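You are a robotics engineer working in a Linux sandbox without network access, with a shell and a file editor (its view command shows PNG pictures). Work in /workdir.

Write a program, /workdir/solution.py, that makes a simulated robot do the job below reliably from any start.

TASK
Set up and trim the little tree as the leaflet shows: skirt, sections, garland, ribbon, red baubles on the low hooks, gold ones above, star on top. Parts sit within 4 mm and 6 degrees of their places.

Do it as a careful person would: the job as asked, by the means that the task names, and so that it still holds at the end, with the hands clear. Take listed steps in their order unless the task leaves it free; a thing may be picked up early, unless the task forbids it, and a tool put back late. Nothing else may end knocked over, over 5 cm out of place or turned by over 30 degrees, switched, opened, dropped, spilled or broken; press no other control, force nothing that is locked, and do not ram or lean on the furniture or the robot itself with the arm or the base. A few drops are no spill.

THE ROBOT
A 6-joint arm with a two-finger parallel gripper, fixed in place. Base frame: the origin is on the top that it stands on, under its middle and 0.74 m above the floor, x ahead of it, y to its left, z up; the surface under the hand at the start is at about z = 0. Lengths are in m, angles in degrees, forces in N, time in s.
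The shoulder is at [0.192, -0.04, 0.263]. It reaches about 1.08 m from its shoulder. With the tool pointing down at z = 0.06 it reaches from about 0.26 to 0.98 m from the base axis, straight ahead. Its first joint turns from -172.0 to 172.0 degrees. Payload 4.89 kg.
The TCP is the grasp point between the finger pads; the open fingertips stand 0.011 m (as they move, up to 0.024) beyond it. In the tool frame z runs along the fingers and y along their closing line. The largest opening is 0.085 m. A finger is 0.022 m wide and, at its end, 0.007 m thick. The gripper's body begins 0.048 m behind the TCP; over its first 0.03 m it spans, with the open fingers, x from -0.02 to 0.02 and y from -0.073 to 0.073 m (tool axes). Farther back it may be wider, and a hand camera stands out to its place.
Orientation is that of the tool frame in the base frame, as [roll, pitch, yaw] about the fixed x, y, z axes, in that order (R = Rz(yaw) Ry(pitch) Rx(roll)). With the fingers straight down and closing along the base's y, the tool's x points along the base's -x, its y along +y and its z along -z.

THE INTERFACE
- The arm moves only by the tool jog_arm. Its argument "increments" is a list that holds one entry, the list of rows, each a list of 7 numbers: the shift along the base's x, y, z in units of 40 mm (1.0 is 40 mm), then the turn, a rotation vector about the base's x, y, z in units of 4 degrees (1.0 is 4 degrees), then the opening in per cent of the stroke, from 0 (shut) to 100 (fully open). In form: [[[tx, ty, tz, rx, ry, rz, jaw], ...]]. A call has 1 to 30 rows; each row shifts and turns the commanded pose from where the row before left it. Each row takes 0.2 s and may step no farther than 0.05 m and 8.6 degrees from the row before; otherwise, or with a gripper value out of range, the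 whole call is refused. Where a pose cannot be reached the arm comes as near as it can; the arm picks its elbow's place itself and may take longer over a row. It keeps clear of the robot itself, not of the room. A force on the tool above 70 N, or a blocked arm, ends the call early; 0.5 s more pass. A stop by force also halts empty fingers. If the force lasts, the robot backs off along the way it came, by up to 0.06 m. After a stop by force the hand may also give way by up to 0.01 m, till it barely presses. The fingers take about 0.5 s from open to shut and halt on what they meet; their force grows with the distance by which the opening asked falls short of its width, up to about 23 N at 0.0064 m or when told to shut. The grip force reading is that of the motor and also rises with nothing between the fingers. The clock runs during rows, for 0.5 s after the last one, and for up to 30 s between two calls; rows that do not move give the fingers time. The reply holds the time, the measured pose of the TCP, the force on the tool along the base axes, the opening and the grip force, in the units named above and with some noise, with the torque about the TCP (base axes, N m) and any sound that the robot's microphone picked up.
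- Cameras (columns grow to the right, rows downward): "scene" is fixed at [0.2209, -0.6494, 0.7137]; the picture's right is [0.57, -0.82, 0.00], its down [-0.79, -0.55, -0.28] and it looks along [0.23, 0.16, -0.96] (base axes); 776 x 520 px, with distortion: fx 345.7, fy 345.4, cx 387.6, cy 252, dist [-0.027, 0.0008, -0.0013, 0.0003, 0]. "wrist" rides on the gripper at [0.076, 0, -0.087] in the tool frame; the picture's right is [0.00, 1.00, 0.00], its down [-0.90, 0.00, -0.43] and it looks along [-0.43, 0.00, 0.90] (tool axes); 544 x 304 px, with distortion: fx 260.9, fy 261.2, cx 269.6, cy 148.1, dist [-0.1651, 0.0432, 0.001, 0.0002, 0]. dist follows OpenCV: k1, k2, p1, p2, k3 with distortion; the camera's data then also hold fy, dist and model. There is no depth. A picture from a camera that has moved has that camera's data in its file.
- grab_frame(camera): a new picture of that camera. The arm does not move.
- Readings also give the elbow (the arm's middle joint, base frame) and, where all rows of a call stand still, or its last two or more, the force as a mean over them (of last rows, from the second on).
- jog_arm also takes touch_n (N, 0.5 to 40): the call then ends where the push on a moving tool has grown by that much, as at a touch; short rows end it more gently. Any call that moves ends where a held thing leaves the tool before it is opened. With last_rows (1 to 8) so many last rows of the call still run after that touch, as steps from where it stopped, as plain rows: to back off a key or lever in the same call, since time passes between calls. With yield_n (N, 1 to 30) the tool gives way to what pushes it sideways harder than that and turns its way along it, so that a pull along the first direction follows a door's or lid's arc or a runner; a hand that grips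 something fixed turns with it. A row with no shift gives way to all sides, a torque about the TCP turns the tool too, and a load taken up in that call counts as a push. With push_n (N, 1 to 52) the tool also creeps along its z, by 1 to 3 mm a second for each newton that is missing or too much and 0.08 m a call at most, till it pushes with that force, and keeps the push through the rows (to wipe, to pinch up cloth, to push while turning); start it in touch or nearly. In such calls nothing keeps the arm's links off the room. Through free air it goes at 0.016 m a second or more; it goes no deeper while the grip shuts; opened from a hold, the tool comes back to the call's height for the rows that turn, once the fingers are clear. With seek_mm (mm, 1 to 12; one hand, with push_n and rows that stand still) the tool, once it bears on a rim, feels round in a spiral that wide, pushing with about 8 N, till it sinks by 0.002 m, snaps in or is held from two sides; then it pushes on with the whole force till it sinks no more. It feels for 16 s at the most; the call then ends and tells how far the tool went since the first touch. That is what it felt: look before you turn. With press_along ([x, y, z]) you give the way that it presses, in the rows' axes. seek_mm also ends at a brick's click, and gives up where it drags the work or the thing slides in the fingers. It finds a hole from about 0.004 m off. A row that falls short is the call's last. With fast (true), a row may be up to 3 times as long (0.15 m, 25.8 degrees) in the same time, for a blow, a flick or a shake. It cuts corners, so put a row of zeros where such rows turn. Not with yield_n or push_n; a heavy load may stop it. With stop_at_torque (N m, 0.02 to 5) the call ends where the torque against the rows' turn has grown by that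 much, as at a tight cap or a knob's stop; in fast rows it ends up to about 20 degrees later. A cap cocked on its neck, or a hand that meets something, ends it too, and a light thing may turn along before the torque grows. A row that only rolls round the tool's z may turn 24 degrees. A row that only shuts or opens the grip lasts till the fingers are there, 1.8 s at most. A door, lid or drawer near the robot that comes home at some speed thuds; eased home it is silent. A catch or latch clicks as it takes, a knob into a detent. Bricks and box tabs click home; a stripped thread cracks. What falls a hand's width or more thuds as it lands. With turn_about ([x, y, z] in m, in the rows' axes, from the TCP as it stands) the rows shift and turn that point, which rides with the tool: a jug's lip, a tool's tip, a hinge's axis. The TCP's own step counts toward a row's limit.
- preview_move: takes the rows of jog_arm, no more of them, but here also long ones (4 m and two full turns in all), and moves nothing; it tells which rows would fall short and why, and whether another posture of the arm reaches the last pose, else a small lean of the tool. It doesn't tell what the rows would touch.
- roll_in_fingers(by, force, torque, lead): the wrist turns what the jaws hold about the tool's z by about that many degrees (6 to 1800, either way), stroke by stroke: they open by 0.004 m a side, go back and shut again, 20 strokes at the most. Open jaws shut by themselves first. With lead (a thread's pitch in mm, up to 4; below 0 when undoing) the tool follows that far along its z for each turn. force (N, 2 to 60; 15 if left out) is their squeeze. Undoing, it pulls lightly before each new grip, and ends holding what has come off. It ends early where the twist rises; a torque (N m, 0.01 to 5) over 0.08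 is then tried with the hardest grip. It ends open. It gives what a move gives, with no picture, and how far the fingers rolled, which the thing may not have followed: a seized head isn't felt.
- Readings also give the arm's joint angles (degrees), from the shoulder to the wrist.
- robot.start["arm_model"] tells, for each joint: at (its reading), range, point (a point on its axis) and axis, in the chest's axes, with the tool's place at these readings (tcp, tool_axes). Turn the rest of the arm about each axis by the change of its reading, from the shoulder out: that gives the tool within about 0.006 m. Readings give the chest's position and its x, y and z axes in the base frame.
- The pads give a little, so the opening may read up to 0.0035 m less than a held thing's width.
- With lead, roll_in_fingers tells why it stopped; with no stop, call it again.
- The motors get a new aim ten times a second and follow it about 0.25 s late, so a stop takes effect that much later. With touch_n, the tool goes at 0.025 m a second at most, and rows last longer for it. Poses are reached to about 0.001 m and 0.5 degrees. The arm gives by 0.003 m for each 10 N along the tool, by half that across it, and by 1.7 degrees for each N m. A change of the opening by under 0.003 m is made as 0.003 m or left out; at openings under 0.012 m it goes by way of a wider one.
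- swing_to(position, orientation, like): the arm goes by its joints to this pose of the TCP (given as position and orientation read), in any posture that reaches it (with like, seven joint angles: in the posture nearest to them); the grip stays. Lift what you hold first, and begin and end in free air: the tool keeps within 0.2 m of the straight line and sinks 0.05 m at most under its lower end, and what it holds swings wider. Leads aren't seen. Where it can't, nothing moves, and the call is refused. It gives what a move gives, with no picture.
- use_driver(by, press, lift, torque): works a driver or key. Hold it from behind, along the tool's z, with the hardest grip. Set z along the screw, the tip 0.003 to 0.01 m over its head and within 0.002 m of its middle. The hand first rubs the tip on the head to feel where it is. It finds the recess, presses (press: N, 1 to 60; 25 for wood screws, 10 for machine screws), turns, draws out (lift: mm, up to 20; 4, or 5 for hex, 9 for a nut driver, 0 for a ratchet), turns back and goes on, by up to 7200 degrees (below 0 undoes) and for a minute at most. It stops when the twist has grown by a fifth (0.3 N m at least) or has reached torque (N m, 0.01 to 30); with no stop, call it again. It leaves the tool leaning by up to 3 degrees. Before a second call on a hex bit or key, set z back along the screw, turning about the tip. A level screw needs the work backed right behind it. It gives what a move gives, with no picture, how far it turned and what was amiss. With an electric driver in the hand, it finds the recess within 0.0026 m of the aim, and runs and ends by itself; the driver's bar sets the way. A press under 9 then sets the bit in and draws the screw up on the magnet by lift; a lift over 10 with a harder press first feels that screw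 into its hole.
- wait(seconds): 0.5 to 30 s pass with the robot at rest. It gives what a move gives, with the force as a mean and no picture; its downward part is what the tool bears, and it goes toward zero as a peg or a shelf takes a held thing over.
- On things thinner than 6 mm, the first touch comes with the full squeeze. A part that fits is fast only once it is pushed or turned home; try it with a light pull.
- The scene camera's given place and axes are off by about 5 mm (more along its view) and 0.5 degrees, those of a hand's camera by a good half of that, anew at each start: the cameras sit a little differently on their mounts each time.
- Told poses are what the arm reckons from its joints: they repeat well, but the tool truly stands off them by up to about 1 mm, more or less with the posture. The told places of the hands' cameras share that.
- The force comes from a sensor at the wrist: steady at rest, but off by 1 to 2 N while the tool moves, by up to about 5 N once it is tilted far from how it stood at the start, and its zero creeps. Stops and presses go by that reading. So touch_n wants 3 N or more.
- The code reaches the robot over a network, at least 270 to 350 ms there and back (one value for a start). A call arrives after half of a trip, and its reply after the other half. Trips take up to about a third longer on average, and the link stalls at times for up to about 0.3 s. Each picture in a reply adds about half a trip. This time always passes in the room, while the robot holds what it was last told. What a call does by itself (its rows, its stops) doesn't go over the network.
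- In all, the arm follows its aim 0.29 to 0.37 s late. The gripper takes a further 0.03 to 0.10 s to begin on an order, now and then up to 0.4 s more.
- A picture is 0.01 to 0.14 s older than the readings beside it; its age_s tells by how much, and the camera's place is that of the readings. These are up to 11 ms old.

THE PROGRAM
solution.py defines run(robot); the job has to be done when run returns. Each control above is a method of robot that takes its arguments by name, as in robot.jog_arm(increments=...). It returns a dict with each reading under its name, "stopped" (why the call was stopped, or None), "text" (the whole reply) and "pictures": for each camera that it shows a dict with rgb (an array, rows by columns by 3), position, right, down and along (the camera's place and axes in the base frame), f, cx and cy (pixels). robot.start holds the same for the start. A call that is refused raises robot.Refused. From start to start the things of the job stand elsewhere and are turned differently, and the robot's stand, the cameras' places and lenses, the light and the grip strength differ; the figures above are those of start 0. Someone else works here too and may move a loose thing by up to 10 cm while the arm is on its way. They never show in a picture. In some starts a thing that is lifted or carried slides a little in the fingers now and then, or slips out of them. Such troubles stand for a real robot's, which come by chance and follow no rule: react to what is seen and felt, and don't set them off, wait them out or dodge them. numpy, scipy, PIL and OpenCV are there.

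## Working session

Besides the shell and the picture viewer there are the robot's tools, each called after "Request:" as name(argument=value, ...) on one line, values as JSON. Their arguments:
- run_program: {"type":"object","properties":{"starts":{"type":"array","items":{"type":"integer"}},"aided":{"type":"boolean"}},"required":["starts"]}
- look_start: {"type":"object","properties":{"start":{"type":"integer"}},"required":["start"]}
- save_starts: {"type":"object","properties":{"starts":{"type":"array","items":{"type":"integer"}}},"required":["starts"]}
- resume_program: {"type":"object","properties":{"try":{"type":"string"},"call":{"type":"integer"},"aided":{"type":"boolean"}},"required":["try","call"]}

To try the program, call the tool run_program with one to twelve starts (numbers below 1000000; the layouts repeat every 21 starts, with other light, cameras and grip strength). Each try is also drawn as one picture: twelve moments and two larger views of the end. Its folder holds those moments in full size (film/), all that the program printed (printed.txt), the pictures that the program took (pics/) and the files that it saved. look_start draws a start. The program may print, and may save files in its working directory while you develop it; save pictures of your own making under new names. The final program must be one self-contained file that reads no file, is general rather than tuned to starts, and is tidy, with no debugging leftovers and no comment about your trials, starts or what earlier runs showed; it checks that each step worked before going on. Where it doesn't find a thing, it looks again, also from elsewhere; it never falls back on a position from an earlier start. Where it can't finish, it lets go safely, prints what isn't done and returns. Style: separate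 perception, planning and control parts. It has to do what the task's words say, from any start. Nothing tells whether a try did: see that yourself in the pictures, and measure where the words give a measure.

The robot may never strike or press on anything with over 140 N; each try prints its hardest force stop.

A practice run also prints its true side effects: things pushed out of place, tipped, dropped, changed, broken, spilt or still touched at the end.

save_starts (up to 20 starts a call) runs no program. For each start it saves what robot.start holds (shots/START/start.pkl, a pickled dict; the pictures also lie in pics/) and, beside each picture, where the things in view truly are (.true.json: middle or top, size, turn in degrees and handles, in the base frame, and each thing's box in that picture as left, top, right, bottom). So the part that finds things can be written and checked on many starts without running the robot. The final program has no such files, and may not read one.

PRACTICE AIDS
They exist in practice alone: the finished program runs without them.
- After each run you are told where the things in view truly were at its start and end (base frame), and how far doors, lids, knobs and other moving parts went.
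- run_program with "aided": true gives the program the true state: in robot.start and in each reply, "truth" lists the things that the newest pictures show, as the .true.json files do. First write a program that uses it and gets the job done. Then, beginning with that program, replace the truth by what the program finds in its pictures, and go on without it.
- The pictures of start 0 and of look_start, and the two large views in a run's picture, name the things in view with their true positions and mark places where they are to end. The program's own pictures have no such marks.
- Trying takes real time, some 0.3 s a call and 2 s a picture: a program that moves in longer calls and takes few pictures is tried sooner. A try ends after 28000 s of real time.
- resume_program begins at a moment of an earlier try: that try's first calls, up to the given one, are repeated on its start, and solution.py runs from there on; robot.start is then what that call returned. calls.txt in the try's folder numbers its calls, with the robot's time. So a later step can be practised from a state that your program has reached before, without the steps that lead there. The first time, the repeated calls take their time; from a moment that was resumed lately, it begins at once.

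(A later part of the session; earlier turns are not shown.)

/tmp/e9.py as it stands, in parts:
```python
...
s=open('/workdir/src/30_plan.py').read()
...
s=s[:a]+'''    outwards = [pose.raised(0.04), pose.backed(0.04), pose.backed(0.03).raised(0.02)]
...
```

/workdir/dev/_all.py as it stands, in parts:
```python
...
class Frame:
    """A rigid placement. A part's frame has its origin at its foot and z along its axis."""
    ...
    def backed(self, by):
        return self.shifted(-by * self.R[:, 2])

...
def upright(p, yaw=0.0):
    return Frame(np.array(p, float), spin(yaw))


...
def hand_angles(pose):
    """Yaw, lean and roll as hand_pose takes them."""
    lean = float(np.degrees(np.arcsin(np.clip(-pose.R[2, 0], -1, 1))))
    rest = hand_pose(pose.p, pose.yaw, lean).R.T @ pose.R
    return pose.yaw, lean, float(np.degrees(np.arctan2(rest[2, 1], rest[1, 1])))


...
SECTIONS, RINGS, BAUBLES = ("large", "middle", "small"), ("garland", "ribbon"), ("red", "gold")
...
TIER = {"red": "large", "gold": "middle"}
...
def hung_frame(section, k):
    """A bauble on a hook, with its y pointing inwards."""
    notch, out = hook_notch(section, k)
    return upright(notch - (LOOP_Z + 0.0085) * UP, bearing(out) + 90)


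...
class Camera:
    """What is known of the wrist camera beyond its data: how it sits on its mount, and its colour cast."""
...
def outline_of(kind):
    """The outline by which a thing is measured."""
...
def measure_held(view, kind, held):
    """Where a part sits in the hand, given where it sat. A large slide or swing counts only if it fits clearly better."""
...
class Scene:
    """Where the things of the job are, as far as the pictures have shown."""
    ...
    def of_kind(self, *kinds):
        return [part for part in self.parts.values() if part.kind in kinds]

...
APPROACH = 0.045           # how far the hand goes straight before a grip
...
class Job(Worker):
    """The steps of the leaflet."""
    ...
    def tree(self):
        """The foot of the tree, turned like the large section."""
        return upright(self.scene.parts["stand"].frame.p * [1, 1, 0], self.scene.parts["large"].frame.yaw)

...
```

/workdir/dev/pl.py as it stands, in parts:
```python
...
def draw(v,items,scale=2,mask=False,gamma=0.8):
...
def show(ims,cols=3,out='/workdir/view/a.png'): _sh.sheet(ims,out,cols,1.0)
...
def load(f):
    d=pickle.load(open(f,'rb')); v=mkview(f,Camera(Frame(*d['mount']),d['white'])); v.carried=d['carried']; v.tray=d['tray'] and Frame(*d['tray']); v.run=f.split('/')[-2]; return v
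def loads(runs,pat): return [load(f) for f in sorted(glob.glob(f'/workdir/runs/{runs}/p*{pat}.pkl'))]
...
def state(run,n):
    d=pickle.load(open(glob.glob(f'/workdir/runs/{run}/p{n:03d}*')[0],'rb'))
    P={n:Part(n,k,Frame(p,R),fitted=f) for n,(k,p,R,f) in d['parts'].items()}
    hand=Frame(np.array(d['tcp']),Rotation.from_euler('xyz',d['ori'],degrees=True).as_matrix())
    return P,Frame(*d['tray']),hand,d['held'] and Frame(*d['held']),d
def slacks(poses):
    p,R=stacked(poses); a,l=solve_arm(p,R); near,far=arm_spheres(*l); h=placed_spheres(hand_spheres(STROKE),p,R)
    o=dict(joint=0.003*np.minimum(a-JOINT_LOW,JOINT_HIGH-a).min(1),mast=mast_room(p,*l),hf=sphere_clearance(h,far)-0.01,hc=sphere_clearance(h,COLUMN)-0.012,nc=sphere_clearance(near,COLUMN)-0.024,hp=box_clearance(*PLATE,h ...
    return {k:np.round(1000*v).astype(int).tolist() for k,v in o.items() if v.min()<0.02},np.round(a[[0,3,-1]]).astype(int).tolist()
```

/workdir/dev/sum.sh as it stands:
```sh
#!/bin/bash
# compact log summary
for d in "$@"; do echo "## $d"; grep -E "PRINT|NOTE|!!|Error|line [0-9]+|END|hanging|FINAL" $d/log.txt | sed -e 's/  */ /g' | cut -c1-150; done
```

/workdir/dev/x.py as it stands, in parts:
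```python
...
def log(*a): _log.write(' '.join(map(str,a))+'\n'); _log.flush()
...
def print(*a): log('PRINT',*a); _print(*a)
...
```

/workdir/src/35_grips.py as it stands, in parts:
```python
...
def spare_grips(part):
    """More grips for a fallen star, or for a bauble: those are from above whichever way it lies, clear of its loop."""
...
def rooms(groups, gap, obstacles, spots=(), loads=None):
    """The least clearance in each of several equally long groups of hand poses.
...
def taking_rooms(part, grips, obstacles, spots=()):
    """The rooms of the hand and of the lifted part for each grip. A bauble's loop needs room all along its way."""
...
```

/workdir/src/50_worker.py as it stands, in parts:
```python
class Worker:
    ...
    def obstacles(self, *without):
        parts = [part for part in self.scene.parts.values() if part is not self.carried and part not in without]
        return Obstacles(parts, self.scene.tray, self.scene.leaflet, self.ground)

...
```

```bash
cd /workdir && dev/sum.sh runs/043* | grep -v "NOTE lean" | grep "##\|drop \|slip at" | cut -c1-120; grep -A24 "red bauble 2 slipped" runs/043_start100/log.txt | cut -c1-150;  cat > /tmp/a.py <<'E'
exec(open('/workdir/dev/pl.py').read())
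ims=[]
for run,pat in (('043_start96','gold'),('043_start97','gold'),('043_start99','star'),('043_start100','red')):
    fs=sorted(glob.glob(f'/workdir/runs/{run}/p*{pat}_locate_sight.pkl'))[-3:-1]
    for f in fs:
        v=load(f); v.name=run+v.name; ims.append(draw(v,[],scale=1.4))
show(ims,2)
E
python3 /tmp/a.py
```

```text
## runs/043_start100
NOTE drop red bauble 2 0.36 [ 0.2686 -0.3679 0.3679] tree [ 0.3505 -0.4745]
NOTE slip at [ 0.2732 -0.36 0.3993] from [ 0.2497 -0.3054 0.0055]
## runs/043_start101
NOTE slip at [ 0.1881 -0.6 0.3222] from [ 0.2261 -0.5768 -0. ]
NOTE drop red bauble 2 0.17 [ 0.2375 -0.3856 0.1271] tree [ 0.376 -0.514]
NOTE slip at [ 0.2307 -0.3853 0.1597] from [ 0.2502 -0.3825 0.0052]
NOTE drop gold bauble 2 0.65 [ 0.1725 -0.4084 0.167 ] tree [ 0.376 -0.514]
NOTE slip at [ 0.1811 -0.4017 0.1985] from [ 0.204 -0.3895 0.0052]
NOTE drop star 0.47 [ 0.271 -0.3718 0.1856] tree [ 0.376 -0.514]
NOTE slip at [ 0.2763 -0.3756 0.2174] from [ 0.208 -0.2478 0.01 ]
## runs/043_start102
NOTE drop red bauble 2 0.69 [ 0.4818 -0.4403 0.2089] tree [ 0.3384 -0.4917]
NOTE slip at [ 0.4942 -0.4387 0.2398] from [ 0.1684 -0.3745 0.0057]
NOTE drop gold bauble 2 0.22 [ 0.1543 -0.3832 0.0886] tree [ 0.3384 -0.4917]
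NOTE slip at [ 0.1461 -0.3848 0.1208] from [ 0.1256 -0.3921 0.0056]
NOTE drop star 0.24 [ 0.1196 -0.3197 0.1405] tree [ 0.3384 -0.4917]
NOTE slip at [ 0.1313 -0.3246 0.1727] from [ 0.0961 -0.251 0.01 ]
## runs/043_start103
NOTE drop red bauble 4 0.08 [ 0.2669 -0.235 0.1124] tree [ 0.3111 -0.4658]
NOTE slip at [ 0.2789 -0.235 0.1452] from [ 0.2122 -0.2377 0.0051]
NOTE slip at [ 0.277 -0.2741 0.0925] from [ 0.2837 -0.2353 0.0177]
NOTE drop gold bauble 1 0.49 [ 0.1257 -0.6466 0.0904] tree [ 0.3111 -0.4658]
NOTE slip at [ 0.1298 -0.6379 0.1207] from [ 0.1693 -0.3739 0.0056]
NOTE drop star 0.19 [ 0.2413 -0.1815 0.1196] tree [ 0.3111 -0.4658]
## runs/043_start96
NOTE slip at [ 0.2926 -0.8658 0.2028] from [ 0.3179 -0.9105 0. ]
NOTE drop red bauble 4 0.37 [ 0.2757 -0.3311 0.3287] tree [ 0.3143 -0.5098]
NOTE slip at [ 0.2821 -0.334 0.3605] from [ 0.179 -0.2578 0.0055]
NOTE drop gold bauble 1 0.68 [ 0.1584 -0.3725 0.1652] tree [ 0.3143 -0.5098]
NOTE slip at [ 0.1594 -0.3684 0.1996] from [ 0.0741 -0.3588 0.0051]
## runs/043_start97
NOTE drop red bauble 3 0.07 [ 0.2425 -0.2707 0.033 ] tree [ 0.2822 -0.4967]
NOTE drop gold bauble 1 0.70 [ 0.111 -0.418 0.1665] tree [ 0.2822 -0.4967]
NOTE slip at [ 0.1211 -0.4155 0.1996] from [ 0.1527 -0.3325 0.0058]
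## runs/043_start98
NOTE drop red bauble 3 0.16 [ 0.3179 -0.3172 0.0376] tree [ 0.287 -0.5155]
NOTE slip at [ 0.33 -0.3151 0.0688] from [ 0.2632 -0.307 0.005 ]
NOTE drop gold bauble 3 0.62 [ 0.2328 -0.5382 0.3292] tree [ 0.287 -0.5155]
NOTE slip at [ 0.222 -0.5332 0.3602] from [ 0.2175 -0.3054 0.0052]
## runs/043_start99
NOTE drop red bauble 4 0.35 [ 0.2961 -0.3137 0.2486] tree [ 0.3739 -0.4796]
NOTE slip at [ 0.3069 -0.3079 0.2795] from [ 0.2177 -0.2342 0.0057]
NOTE drop gold bauble 2 0.46 [ 0.2593 -0.3195 0.1111] tree [ 0.3739 -0.4796]
NOTE slip at [ 0.2533 -0.3283 0.1441] from [ 0.1577 -0.317 0.0057]
NOTE drop star 0.60 [ 0.2635 -0.2532 0.3083] tree [ 0.3739 -0.4796]
NOTE slip at [ 0.2754 -0.2711 0.3294] from [ 0.2048 -0.1802 0.01 ]
PRINT Trouble: the red bauble 2 slipped out of the fingers.
     jog {'touch_n': 10} t 440.2 [0.2734, -0.3598, 0.4389] left [-0.2 -0.2  0.4] F [-0.2, 1.2, 0.3] gap 0.0 None
  # p047_red_build_check_tree t 444.1 hand [ 0.497 -0.475  0.211] [-0. 25. -0.]
   !! MOVED p047_red_build_check_tree large tree section [-1.  0.  0. -3.] 0
  # p048_red_build_check_tree t 454.0 hand [ 0.204 -0.474  0.211] [180.  25.   0.]
     fix tree OK 0.31/240 [ 0.3506 -0.4735 -0.0002] yaw 4.6 tilt 0.0  
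== red t 454.0 cpu 65
  # p049_red_locate_sight t 457.9 hand [ 0.24  -0.368  0.151] [-180.   10.    0.]
  # p050_red_locate_sight t 463.8 hand [ 0.269 -0.348  0.152] [-90. -10.  -0.]
  # p051_red_locate_sight t 470.6 hand [ 0.243 -0.324  0.144] [120.  20.   0.]
     fix ball !!NO 0.55/112 [ 0.3067 -0.4146 -0.0062] yaw 0.0 tilt 0.0 err 42 -66 -12 tilt 0/0 
  # p052_red_locate_search t 476.2 hand [ 0.147 -0.438  0.251] [-150.   20.   -0.]
  # p053_red_locate_search t 483.7 hand [ 0.39  -0.298  0.251] [30. 20. -0.]
     fix ball !!NO 0.40/80 [ 0.3738 -0.5002  0.0255] yaw -0.0 tilt 0.0 err 109 -151 20 tilt 0/0 
  # p054_red_locate_search t 488.6 hand [ 0.538 -0.525  0.157] [-25.  30.   0.]
  # p055_red_locate_search t 492.5 hand [ 0.538 -0.424  0.158] [25. 30. -0.]
     fix ball OK 0.73/29 [ 0.1267 -0.4803  0.0046] yaw -0.0 tilt 0.0 err -93 -117 -1 tilt 0/3 
  # p056_red_locate_sight t 500.7 hand [ 0.142 -0.468  0.11 ] [40. 20.  0.]
  # p057_red_locate_sight t 504.8 hand [ 0.123 -0.461  0.11 ] [100.  20.  -0.]
  # p058_red_locate_sight t 512.6 hand [ 0.14  -0.495  0.11 ] [-50.  20.   0.]
     fix ball !!NO 0.22/80 [ 0.2478 -0.4341  0.0179] yaw -0.0 tilt 0.0 err 28 -71 12 tilt 0/3 
  # p059_red_locate_search t 516.7 hand [ 0.217 -0.588  0.256] [-50.  20.   0.]
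  # p060_red_locate_search t 528.5 hand [ 0.079 -0.612  0.255] [-110.   20.    0.]
     fix ball !!NO 0.39/62 [ 0.3139 -0.5406 -0.0037] yaw 0.0 tilt 0.0 err 49 -192 -10 tilt 0/0 
  # p061_red_locate_search t 543.0 hand [ 0.538 -0.525  0.159] [-25.  30.  -0.]
```

View /workdir/view/a.png

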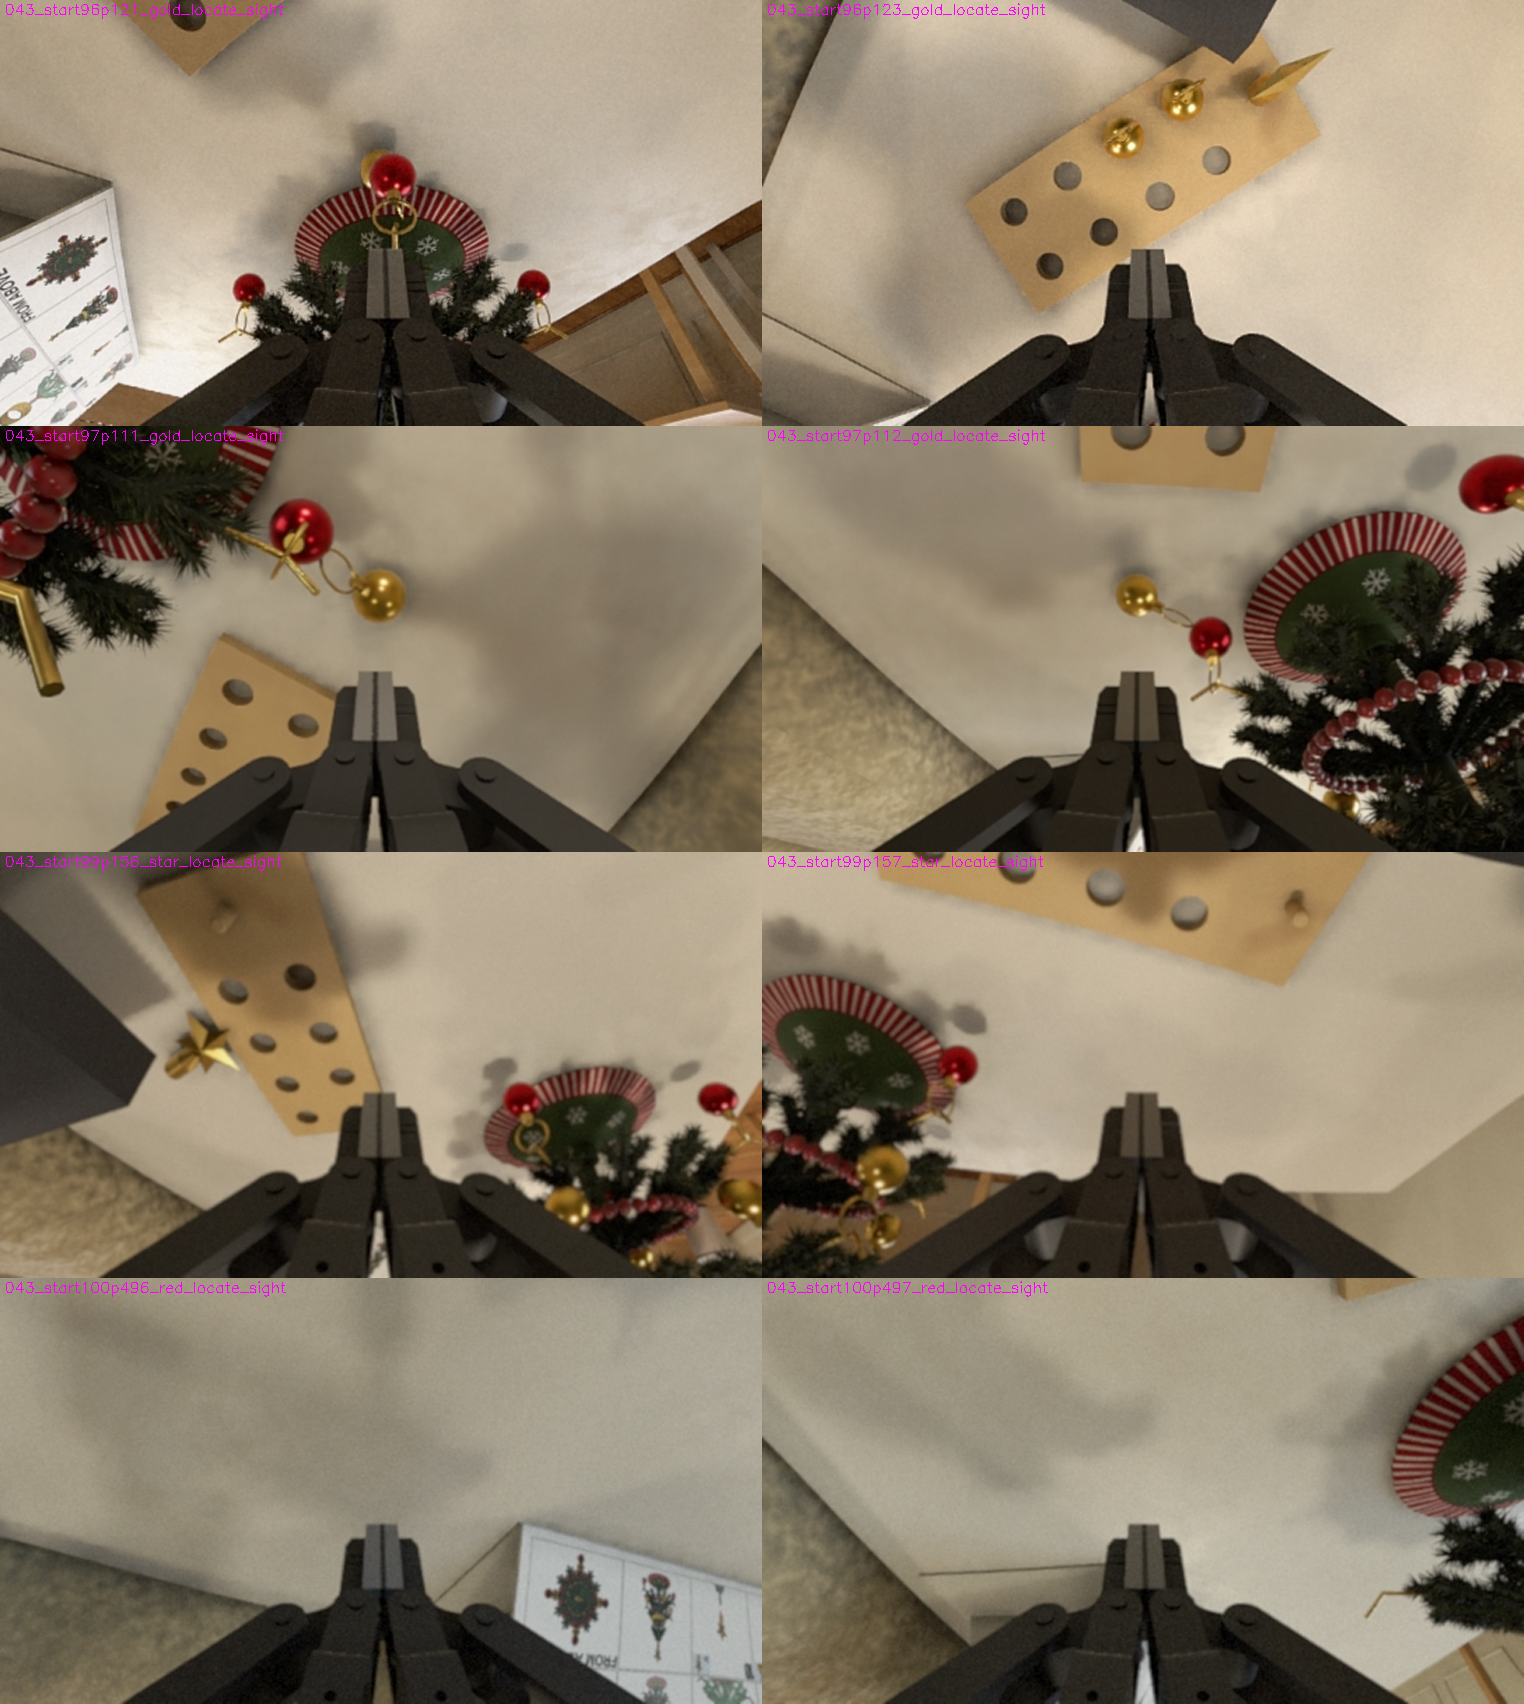

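```bash
cd /workdir && cat > dev/off.py <<'E'
exec(open('/workdir/dev/pl.py').read())
import re
class FakeArm:
    def __init__(s,hand,gap): s.pose=s.aim=hand; s.gap=s.opening=gap
    def can_follow(s,*a): return True
def job_at(run,n=-1):
    fs=sorted(glob.glob(f'/workdir/runs/{run}/p*.pkl')); n=n if n>0 else len(fs)+1+n
    P,tray,hand,held,d=state(run,n)
    j=Job.__new__(Job); j.scene=Scene(); j.camera=Camera(Frame(*d['mount']),d['white']); j.ground=0; j.carried=None; j.spent=set(); j.tried=Counter(); j.arm=FakeArm(hand,d['gap'])
    l=[x for x in open(f'/workdir/runs/{run}/log.txt') if x.startswith('leaflet (')][0]; v=[float(x) for x in re.findall(r'-?\d+\.\d*',l)]; j.scene.leaflet=upright(v[:3],v[3]); j.scene.tray=tray
    for k,p in P.items():
        q=j.scene.parts[k]; q.frame,q.fitted=p.frame,p.fitted
        if q.seat is not None and np.linalg.norm((tray@q.seat).p-q.frame.p)>0.004: q.seat=None
        if q.kind in BAUBLES and q.fitted: q.hook=int(np.argmin([np.linalg.norm(hung_frame(P[TIER[q.kind]],h).p-q.frame.p) for h in range(4)]))
    P0=state(run,10)[0]; j.scene.places=[P0[k].frame.p for k in ('skirt',)+SECTIONS+RINGS if P[k].fitted]
    j.held=held; j.d=d
    return j
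E
cat > /tmp/a.py <<'E'
exec(open('/workdir/dev/off.py').read())
for run,name in (('043_start96','gold 1'),('043_start97','gold 1'),('043_start99','star')):
    j=job_at(run); part=j.scene.parts[name]; print(run,part.middle,part.frame.R[:,2],part.frame.tilt,'tree',j.tree.p,np.linalg.norm((part.middle-j.tree.p)[:2]))
    grips=spare_grips(part); hung=[p for p in j.scene.of_kind('red') if p.fitted]
    for ob in (j.obstacles(part),j.obstacles(part,*hung)):
        r=taking_rooms(part,grips,ob)[:,0]; o=np.argsort(-r)[:4]
        h=rooms([[(part.frame@g.hand).backed(APPROACH*k/4) for k in range(5)] for g in grips],grips[0].opening,ob)[:,0]; oh=np.argsort(-h)[:4]
        print(' all',[(round(1000*r[k]),np.round(hand_angles(part.frame@grips[k].hand)).tolist()) for k in o]); print('  hand only',[(round(1000*h[k]),np.round(hand_angles(part.frame@grips[k].hand)).tolist()) for k in oh])
    if name=='star':
        for g in grips[::5]: print(np.round(hand_angles(part.frame@g.hand)),slacks([part.frame@g.hand]*4)[0])
E
python3 /tmp/a.py 2>&1 | cut -c1-200
```

```text
043_start96 [ 0.2515 -0.4199  0.0144] [ 0.7774 -0.6219  0.0946] 84.57290639483942 tree [ 0.3143 -0.5098 -0.    ] 0.10965952854799405
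 all [(-7, [32.0, -64.0, -18.0]), (-7, [38.0, -70.0, -24.0]), (-8, [31.0, -70.0, -24.0]), (-9, [15.0, -57.0, 0.0])]
  hand only [(1, [97.0, 33.0, -0.0]), (0, [118.0, 33.0, 10.0]), (0, [125.0, 33.0, 10.0]), (-1, [105.0, 33.0, 0.0])]
 all [(4, [-9.0, -64.0, 18.0]), (3, [133.0, 33.0, 10.0]), (2, [125.0, 33.0, 10.0]), (1, [140.0, 33.0, 10.0])]
  hand only [(4, [-9.0, -64.0, 18.0]), (4, [32.0, -64.0, -18.0]), (4, [148.0, 33.0, 10.0]), (4, [133.0, 33.0, 10.0])]
043_start97 [ 0.1291 -0.4306  0.0137] [ 0.7763 -0.402   0.4856] 60.9484446340646 tree [ 0.2822 -0.4967 -0.    ] 0.16680195052164817
 all [(-4, [13.0, -13.0, 8.0]), (-4, [10.0, -56.0, 14.0]), (-4, [122.0, -13.0, -8.0]), (-4, [142.0, 0.0, 8.0])]
  hand only [(9, [-67.0, -0.0, -0.0]), (9, [113.0, 13.0, 0.0]), (9, [-67.0, -13.0, -0.0]), (9, [113.0, 0.0, 0.0])]
 all [(9, [113.0, 13.0, 0.0]), (9, [-67.0, -13.0, -0.0]), (8, [-67.0, -0.0, -0.0]), (8, [113.0, 0.0, 0.0])]
  hand only [(9, [-67.0, -0.0, -0.0]), (9, [113.0, 13.0, 0.0]), (9, [-67.0, -13.0, -0.0]), (9, [113.0, 0.0, 0.0])]
043_start99 [ 0.3688 -0.4954  0.0156] [ 0.8567  0.5034 -0.1124] 96.45558361551078 tree [ 0.3739 -0.4796 -0.    ] 0.016637972070255577
 all [(-17, [7.0, -15.0, 49.0]), (-17, [-173.0, 15.0, -49.0]), (-18, [-163.0, 23.0, -25.0]), (-18, [-168.0, 20.0, -37.0])]
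  hand only [(-17, [7.0, -15.0, 49.0]), (-17, [-173.0, 15.0, -49.0]), (-18, [17.0, -6.0, 47.0]), (-18, [-163.0, 6.0, -47.0])]
 all [(-17, [7.0, -15.0, 49.0]), (-17, [-173.0, 15.0, -49.0]), (-18, [-163.0, 23.0, -25.0]), (-18, [-168.0, 20.0, -37.0])]
  hand only [(-17, [7.0, -15.0, 49.0]), (-17, [-173.0, 15.0, -49.0]), (-18, [17.0, -6.0, 47.0]), (-18, [-163.0, 6.0, -47.0])]
[-140.  -27.  -26.] {}
[-158.   14.  156.] {'joint': [-121, -121, -121, -121], 'hf': [-34, -34, -34, -34]}
[  22.  -14. -156.] {'joint': [-121, -121, -121, -121], 'hf': [-6, -6, -6, -6]}
[40. 27. 26.] {}
[-146.  -16.  -24.] {}
[-153.    3.  157.] {'joint': [-129, -129, -129, -129], 'hf': [0, 0, 0, 0]}
[  27.   -3. -157.] {'joint': [-129, -129, -129, -129]}
[34. 16. 24.] {}
[-151.   -3.  -23.] {}
[-148.  -10.  157.] {'joint': [-145, -145, -145, -145]}
[  32.   10. -157.] {'joint': [-145, -145, -145, -145]}
[29.  3. 23.] {}
[-157.   10.  -23.] {}
[-142.  -23.  155.] {'joint': [-168, -168, -168, -168]}
[  38.   23. -155.] {'joint': [-168, -168, -168, -168]}
[ 23. -10.  23.] {}
[-163.   23.  -25.] {}
[-135.  -35.  152.] {}
[  45.   35. -152.] {}
[ 17. -23.  25.] {}
```

```bash
cd /workdir && grep -A32 "star slipped" runs/043_start99/log.txt | cut -c1-150; grep -B12 -A3 "red bauble [12] is not" runs/043_start99/log.txt runs/043_start101/log.txt -h | grep -v "hung\|NO" | cut -c1-170;  grep -B30 "red bauble [12] is not" runs/043_start99/log.txt runs/043_start101/log.txt -h | grep "grip\|change\|MOVED\|hooks" | cut -c1-170; grep -B8 -A3 "met something" runs/043_start103/log.txt | cut -c1-170
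```

```text
PRINT Trouble: the star slipped out of the fingers.
     jog {'touch_n': 10} t 1318.8 [0.2964, -0.302, 0.3453] left [-0.   0.4 -0.8] F [-1.1, 2.8, 0.0] gap 0.0 None
  # p145_star_build_check_tree t 1326.5 hand [ 0.52  -0.48   0.209] [ 0. 25.  0.]
  # p146_star_build_check_tree t 1336.3 hand [ 0.228 -0.479  0.21 ] [-180.   25.    0.]
     fix tree OK 0.29/240 [ 0.3732 -0.4785 -0.0003] yaw -0.6 tilt 0.0  
== star t 1336.3 cpu 133
  # p147_star_align_hooks_measure_hooks t 1342.7 hand [ 0.543 -0.41   0.231] [-158.  -45.   -0.]
     fix middle OK 0.40/93 [ 0.3744 -0.4794  0.1433] yaw 22.4 tilt 0.0 err -1 1 -1 y0 tilt 0/0 
     fix large OK 0.36/85 [ 0.3742 -0.4798  0.0699] yaw 22.9 tilt 0.0 err -1 0 -1 y-0 tilt 0/0 
  # p148_star_check_baubles_check_bauble t 1349.3 hand [ 0.233 -0.538  0.251] [-158.   30.   -0.]
     hung 0.51 [ 2.1  0.  -0.1] lat -5.9 err -0 -0 -2 y4 tilt 6/0
     fix gold OK 0.51/65 [ 0.288  -0.5188  0.0949] yaw -67.7 tilt 5.9 err -0 -0 -2 y4 tilt 6/0 
     lean -1.0 err -0 0 -2 y4 tilt 0/0
  # p149_star_check_baubles_check_bauble t 1352.2 hand [ 0.21  -0.549  0.177] [-157.   30.    0.]
     hung 0.60 [-1.   0.9  0.2] lat 4.5 err 1 1 -1 y1 tilt 4/0
     fix red OK 0.60/65 [ 0.2638 -0.5243  0.0218] yaw -66.1 tilt 4.5 err 1 1 -1 y1 tilt 4/0 
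     lean -1.8 err -0 0 -1 y-0 tilt 0/0
  # p150_star_check_baubles_check_bauble t 1356.9 hand [ 0.419 -0.624  0.251] [-82.  30.  -0.]
     hung 0.46 [0.4 1.6 0.5] lat -0.3 err -2 2 -2 y0 tilt 0/0
     fix gold OK 0.46/65 [ 0.4104 -0.5656  0.0955] yaw 22.5 tilt 0.5 err -2 2 -2 y0 tilt 0/0 
     lean -0.4 err -1 1 -2 y0 tilt 0/0
  # p151_star_check_baubles_check_bauble t 1359.8 hand [ 0.428 -0.648  0.177] [-82.  30.   0.]
     hung 0.67 [-0.4  1.   0.2] lat 0.6 err -2 3 -1 y-1 tilt 1/1
     fix red OK 0.67/65 [ 0.4201 -0.5896  0.0217] yaw 22.4 tilt 0.6 err -2 3 -1 y-1 tilt 1/1 
     lean 0.3 err -1 2 -1 y-0 tilt 0/1
  # p152_star_check_baubles_check_bauble t 1372.0 hand [ 0.517 -0.422  0.251] [23. 30. -0.]
     hung 0.50 [-2.4 -0.7 -0.3] lat 4.9 err -1 -0 -2 y1 tilt 5/0
     fix gold OK 0.50/65 [ 0.4642 -0.4464  0.0947] yaw 113.3 tilt 4.9 err -1 -0 -2 y1 tilt 5/0 
     lean -0.2 err -2 1 -2 y0 tilt 0/0
  # p153_star_check_baubles_check_bauble t 1375.0 hand [ 0.538 -0.41   0.178] [23. 30. -0.]
     hung 0.60 [-0.   0.8  0.1] lat -0.2 err -2 -0 -1 y-1 tilt 0/1
     fix red OK 0.60/65 [ 0.4841 -0.4333  0.0216] yaw 112.6 tilt 0.2 err -2 -0 -1 y-1 tilt 0/1 
     lean 1.1 err -1 0 -1 y-1 tilt 0/1
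  # p076_red_hang_check_bauble t 700.7 hand [ 0.428 -0.648  0.176] [-82.  30.   0.]
  # p077_red_check_bauble_check_place t 703.3 hand [ 0.429 -0.649  0.178] [-82.  30.   0.]
  # p078_red_check_bauble_check_place t 717.1 hand [ 0.446 -0.614  0.132] [-42.  25.   0.]
  # p079_red_check_bauble_check_place t 730.1 hand [ 0.42  -0.625  0.132] [-92.  25.   0.]
PRINT Trouble: the red bauble 1 is not in its place.
     jog {'touch_n': 10} t 733.8 [0.4201, -0.6254, 0.1711] left [-0.2  0.1  0.5] F [-1.1, 0.5, 0.4] gap 0.0368 None
  # p080_red_build_check_tree t 746.1 hand [ 0.52  -0.48   0.211] [ 0. 25. -0.]
  # p081_red_build_check_tree t 755.9 hand [ 0.228 -0.479  0.211] [180.  25.   0.]
--
  # p086_red_hang_check_bauble t 830.2 hand [ 0.24  -0.63   0.178] [-140.   30.    0.]
  # p087_red_check_bauble_check_place t 833.2 hand [ 0.24  -0.629  0.177] [-140.   30.   -0.]
  # p088_red_check_bauble_check_place t 836.8 hand [ 0.271 -0.623  0.131] [-115.   25.   -0.]
  # p089_red_check_bauble_check_place t 841.0 hand [ 0.251 -0.601  0.131] [-164.   25.   -0.]
PRINT Trouble: the red bauble 2 is not in its place.
     jog {'touch_n': 10} t 844.9 [0.2506, -0.6006, 0.1709] left [ 0.1 -0.1  0.4] F [0.6, 0.7, -1.8] gap 0.0372 None
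  # p090_red_build_check_tree t 854.9 hand [ 0.522 -0.514  0.21 ] [ 0. 25.  0.]
  # p091_red_build_check_tree t 865.1 hand [ 0.229 -0.514  0.211] [180.  25.  -0.]
   grip red bauble 1 [115. -41.  -0.] world [-165.  -41.   -0.]
     fix red OK 0.59/42 [ 0.2097 -0.3661  0.031 ] yaw 80.2 tilt 5.6 err -0 3 -3 y-1 tilt 6/6 change [-1.   1.8 -0.9] [2.6 4.4 0.2]
     fix red OK 0.66/41 [ 0.4279 -0.625   0.0397] yaw 19.3 tilt 1.9 err 3 2 -6 y-2 tilt 2/11 change [ 0.3 -3.2 -0.4] [-1.1  1.6 -0.7]
  # p074_red_check_bauble_measure_hooks t 694.7 hand [ 0.418 -0.62   0.191] [-85.  15.  -0.]
  # p075_red_check_bauble_measure_hooks t 697.6 hand [ 0.425 -0.62   0.192] [-82.  15.  -0.]
  # p080_red_hang_measure_hooks t 768.4 hand [ 0.219 -0.65   0.157] [ 41. -45.   0.]
   grip red bauble 2 [-75.  49.  -0.] world [-31.  -4. -23.]
     fix red OK 0.51/44 [ 0.2377 -0.3621  0.047 ] yaw 52.8 tilt 54.7 err -2 -5 7 y41 tilt 55/93 change [0.9 1.4 0. ] [ 1.2 -5.9 -0.1]
     fix red OK 0.46/47 [ 0.2602 -0.6126  0.0408] yaw -50.7 tilt 1.0 err -7 1 3 y-70 tilt 1/42 change [0.4 0.8 0.8] [-0.2  0.8 -1.1]
  # p085_red_check_bauble_measure_hooks t 822.0 hand [ 0.219 -0.648  0.156] [ 41. -45.  -0.]
     fix large OK 0.89/48 [ 0.3104 -0.4661  0.0705] yaw 19.7 tilt 0.0 err -2 1 0 y-0 tilt 0/0 
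== garland t 186.0 cpu 46
  # p020_garland_locate_sight t 189.9 hand [ 0.234 -0.7    0.168] [120. -20.  -0.]
     fix garland OK 0.77/91 [ 0.2122 -0.6607 -0.    ] yaw -0.0 tilt 0.0 err -1 0 -0 y0 tilt 0/0 
   grip garland [-90.  -0.   0.] world [-90.  -0.  -0.]
  # p021_garland_take_close_on t 203.0 hand [ 0.147 -0.661  0.071] [-89.  -0.   0.]
     fix garland OK 0.65/74 [ 0.2118 -0.661  -0.    ] yaw 0.0 tilt 0.0 err -1 -0 -0 y0 tilt 0/0 
     jog {'touch_n': 5} t 205.9 [0.1466, -0.6611, 0.0498] left [ 1.2  0.1 -3.5] F [0.0, -0.1, 0.1] gap 0.03 None
PRINT Trouble: the hand met something on its way to the garland.
     jog {'touch_n': 10} t 208.8 [0.1467, -0.661, 0.0895] left [-0.3 -0.2  0.3] F [0.0, 0.1, 0.3] gap 0.03 None
  # p022_garland_build_check_tree t 213.3 hand [ 0.458 -0.466  0.211] [-0. 25.  0.]
  # p023_garland_build_check_tree t 220.6 hand [ 0.165 -0.466  0.209] [-180.   25.    0.]
```

```bash
cd /workdir && grep -A60 "p155_star" runs/043_start99/log.txt | grep "fix\|#" | head -32 | cut -c1-130; grep -A16 "red bauble 2 slipped" runs/043_start101/log.txt | grep "fix\|#" | cut -c1-130;  cat > /tmp/a.py <<'E'
exec(open('/workdir/dev/pl.py').read())
ims=[]
for run,pat in (('043_start99','07[12]*gauge'),('043_start101','08[23]*gauge')):
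    for v in loads(run,pat):
        fix=measure_held(v,'red',v.held); ims.append(draw(v,[(outline_of('red'),v.hand@fix.frame)],scale=1.4))
for v in loads('043_start101','07[6789]*sight')[-2:]: ims.append(draw(v,[(outline_of('red'),state('043_start101',81)[0]['red 2'].frame)],scale=1.4))
show(ims,2)
E
python3 /tmp/a.py
```

```text
  # p155_star_check_baubles_check_bauble t 1383.0 hand [ 0.305 -0.316  0.178] [113.  30.  -0.]
     fix red OK 0.60/65 [ 0.3288 -0.3692  0.0215] yaw -156.2 tilt 4.2 err -1 -1 -2 y1 tilt 4/0 
  # p156_star_locate_sight t 1386.9 hand [ 0.271 -0.235  0.138] [68. 20.  0.]
  # p157_star_locate_sight t 1393.7 hand [ 0.244 -0.256  0.139] [-172.   20.    0.]
  # p158_star_locate_sight t 1403.0 hand [ 0.283 -0.25   0.139] [ 8. 20. -0.]
     fix fallen star !!NO 0.26/63 [ 0.0873 -0.2609  0.0133] yaw 99.7 tilt 86.7 err 8 5 5 y-4 tilt 87/87 
  # p159_star_locate_search t 1415.9 hand [ 0.402 -0.234  0.285] [ 8. 20.  0.]
  # p160_star_locate_search t 1419.9 hand [ 0.317 -0.124  0.285] [67. 20. -0.]
     fix fallen star !!NO 0.23/50 [ 0.403  -0.4495  0.1802] yaw -99.4 tilt 99.7 err 247 -184 163 y-23 tilt 100/87 
  # p161_star_locate_search t 1437.7 hand [ 0.561 -0.53   0.158] [-24.  30.   0.]
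  # p162_star_locate_search t 1441.5 hand [ 0.562 -0.43   0.158] [24. 30. -0.]
     fix fallen star !!NO 0.22/89 [ 0.4007 -0.4545  0.0365] yaw 103.7 tilt 88.2 err 321 -187 27 y-0 tilt 88/87 
  # p163_star_locate_search t 1450.0 hand [ 0.424 -0.292  0.157] [65. 30. -0.]
  # p164_star_locate_search t 1453.8 hand [ 0.336 -0.318  0.176] [115.  20.  -0.]
     fix fallen star !!NO 0.21/60 [ 0.3268 -0.3707  0.0279] yaw 116.5 tilt 13.9 err 212 -120 55 y13 tilt 14/87 
  # p165_star_locate_search t 1466.0 hand [ 0.213 -0.443  0.176] [155.  20.  -0.]
  # p166_star_locate_search t 1469.8 hand [ 0.187 -0.529  0.157] [-155.   30.    0.]
     fix fallen star OK 0.31/83 [ 0.3277 -0.5196  0.021 ] yaw 117.7 tilt 96.5 err 243 -241 6 y14 tilt 96/87 
  # p167_star_build_check_tree t 1490.9 hand [ 0.521 -0.48   0.21 ] [-0. 25. -0.]
  # p168_star_build_check_tree t 1500.7 hand [ 0.227 -0.479  0.21 ] [-180.   25.    0.]
     fix tree OK 0.28/240 [ 0.3733 -0.4785 -0.0003] yaw -0.6 tilt 0.0  
  # p169_star_align_hooks_measure_hooks t 1507.2 hand [ 0.542 -0.41   0.231] [-158.  -45.   -0.]
     fix middle OK 0.42/93 [ 0.3741 -0.4796  0.143 ] yaw 22.4 tilt 0.0 err -1 0 -1 y0 tilt 0/0 
     fix large OK 0.37/85 [ 0.3742 -0.4796  0.0698] yaw 22.9 tilt 0.0 err -1 0 -1 y-0 tilt 0/0 
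  # p170_star_check_baubles_check_bauble t 1513.7 hand [ 0.233 -0.538  0.25 ] [-157.   30.    0.]
     fix gold OK 0.50/65 [ 0.2882 -0.5194  0.0949] yaw -68.5 tilt 6.7 err -0 -0 -2 y4 tilt 7/0 
  # p171_star_check_baubles_check_bauble t 1516.7 hand [ 0.211 -0.548  0.177] [-157.   30.    0.]
     fix red OK 0.62/65 [ 0.2637 -0.5245  0.0214] yaw -66.0 tilt 4.3 err 0 1 -2 y1 tilt 4/0 
  # p172_star_check_baubles_check_bauble t 1521.2 hand [ 0.418 -0.624  0.251] [-83.  30.  -0.]
     fix gold OK 0.41/65 [ 0.4118 -0.5673  0.0947] yaw 22.5 tilt 1.5 err -1 1 -2 y1 tilt 2/0 
  # p173_star_check_baubles_check_bauble t 1524.1 hand [ 0.429 -0.648  0.177] [-82.  30.   0.]
     fix red OK 0.65/65 [ 0.4198 -0.5895  0.0217] yaw 22.3 tilt 0.5 err -2 3 -1 y-1 tilt 0/1 
  # p054_red_build_check_tree t 533.0 hand [ 0.522 -0.514  0.209] [ 0. 25.  1.]
  # p055_red_build_check_tree t 543.3 hand [ 0.229 -0.514  0.211] [180.  25.  -0.]
     fix tree OK 0.40/240 [ 0.3749 -0.5155 -0.0001] yaw -4.9 tilt 0.0  
  # p056_red_locate_sight t 548.5 hand [ 0.228 -0.368  0.105] [120.  20.  -0.]
  # p057_red_locate_sight t 559.9 hand [ 0.239 -0.388  0.107] [-75.  10.   0.]
  # p058_red_locate_sight t 566.1 hand [ 0.241 -0.385  0.108] [15. 10. -0.]
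     fix ball OK 0.91/87 [ 0.2264 -0.364   0.01  ] yaw 0.0 tilt 0.0 err 7 -13 15 tilt 0/95 
  # p059_red_locate_sight t 569.9 hand [ 0.246 -0.365  0.115] [-0. 20.  0.]
  # p060_red_locate_sight t 575.1 hand [ 0.226 -0.344  0.115] [89. 20.  0.]
  # p061_red_locate_sight t 583.2 hand [ 0.228 -0.367  0.117] [-75.  10.  -0.]
     fix ball OK 0.93/80 [ 0.2264 -0.3642  0.01  ] yaw 0.0 tilt 0.0 err 7 -13 15 tilt 0/95 
     fix loop OK 0.36/13 [ 0.234  -0.3731  0.0164] yaw 47.9 tilt 57.0 err -0 -4 9 tilt 57/95 
  # p062_red_hang_measure_hooks t 591.6 hand [ 0.238 -0.383  0.172] [-35. -35.  -0.]
     fix large OK 0.73/24 [ 0.376  -0.5139  0.0701] yaw 130.2 tilt 0.0 err 0 -1 -0 y0 tilt 0/0 
```

View /workdir/view/a.png

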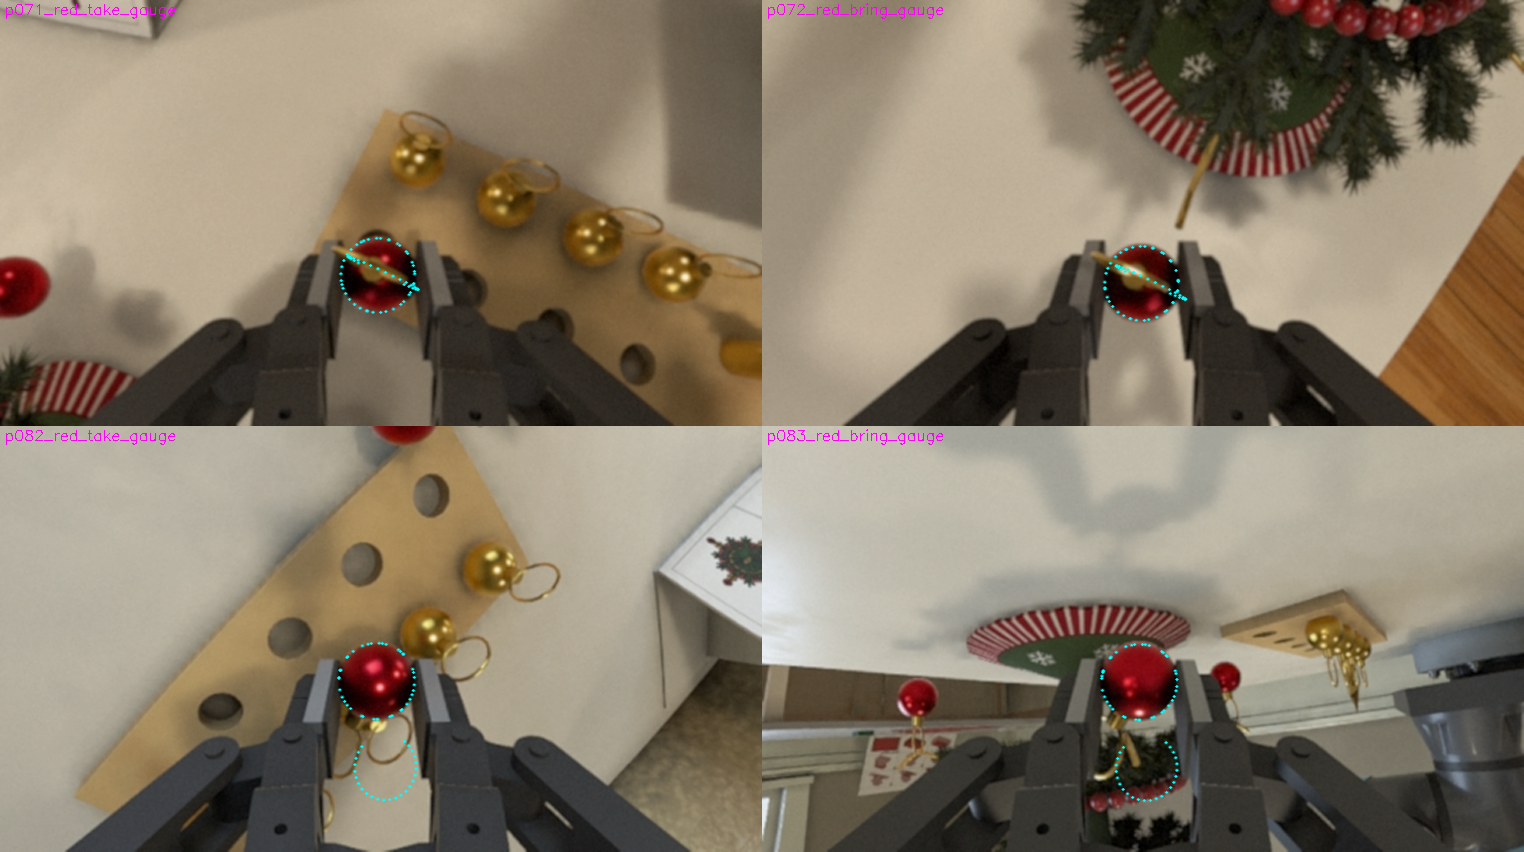

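```bash
cd /workdir && cat dev/t_loop.py; cat > /tmp/a.py <<'E'
exec(open('/workdir/dev/pl.py').read())
ims=[]
for v in loads('043_start101','0[56][901]*sight')[-3:]: 
    im=draw(v,[(outline_of('red'),state('043_start101',62)[0]['red 2'].frame)],scale=4); ims.append(im[300:900,780:1380])
show(ims,3)
E
python3 /tmp/a.py
```

```text
exec(open('/workdir/dev/pl.py').read())
import re,os
def cases():
  out=[]
  for lg in sorted(glob.glob('/workdir/runs/0[234]*/log.txt')):
    L=open(lg).read().split('\n'); run=lg.split('/')[-2]
    for i,l in enumerate(L):
        if 'fix loop' in l and 'fix ball OK' in L[i-1]:
            pics=[m[1] for m in (re.search(r'# (p\d+)_',x) for x in L[max(0,i-4):i]) if m]
            c=np.array([float(x) for x in re.search(r'\[(.*?)\]',L[i-1])[1].split()])+0.014*UP
            if len(pics)==3: out.append((run,pics,c))
  return out
def views_of(run,pics,c):
    V=[load(glob.glob(f'/workdir/runs/{run}/{p}_*')[0]) for p in pics]
    oth=[p for p in V[0].parts.values() if p.kind in BAUBLES and p.frame is not None and np.linalg.norm(p.middle-c)>0.02]
    T=[t for v in V for t in v.truth if 'mini' in t['name']]
    return [v.without(oth) for v in V],min(T,key=lambda t:np.linalg.norm(t['centre']-c)) if T else None
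def report(f,t): return '%4.1f/%2d e%4.1f'%(f.hits,f.sought,1000*np.linalg.norm(f.frame(0.028*UP)-t['centre'])) if f else 'None          '
```

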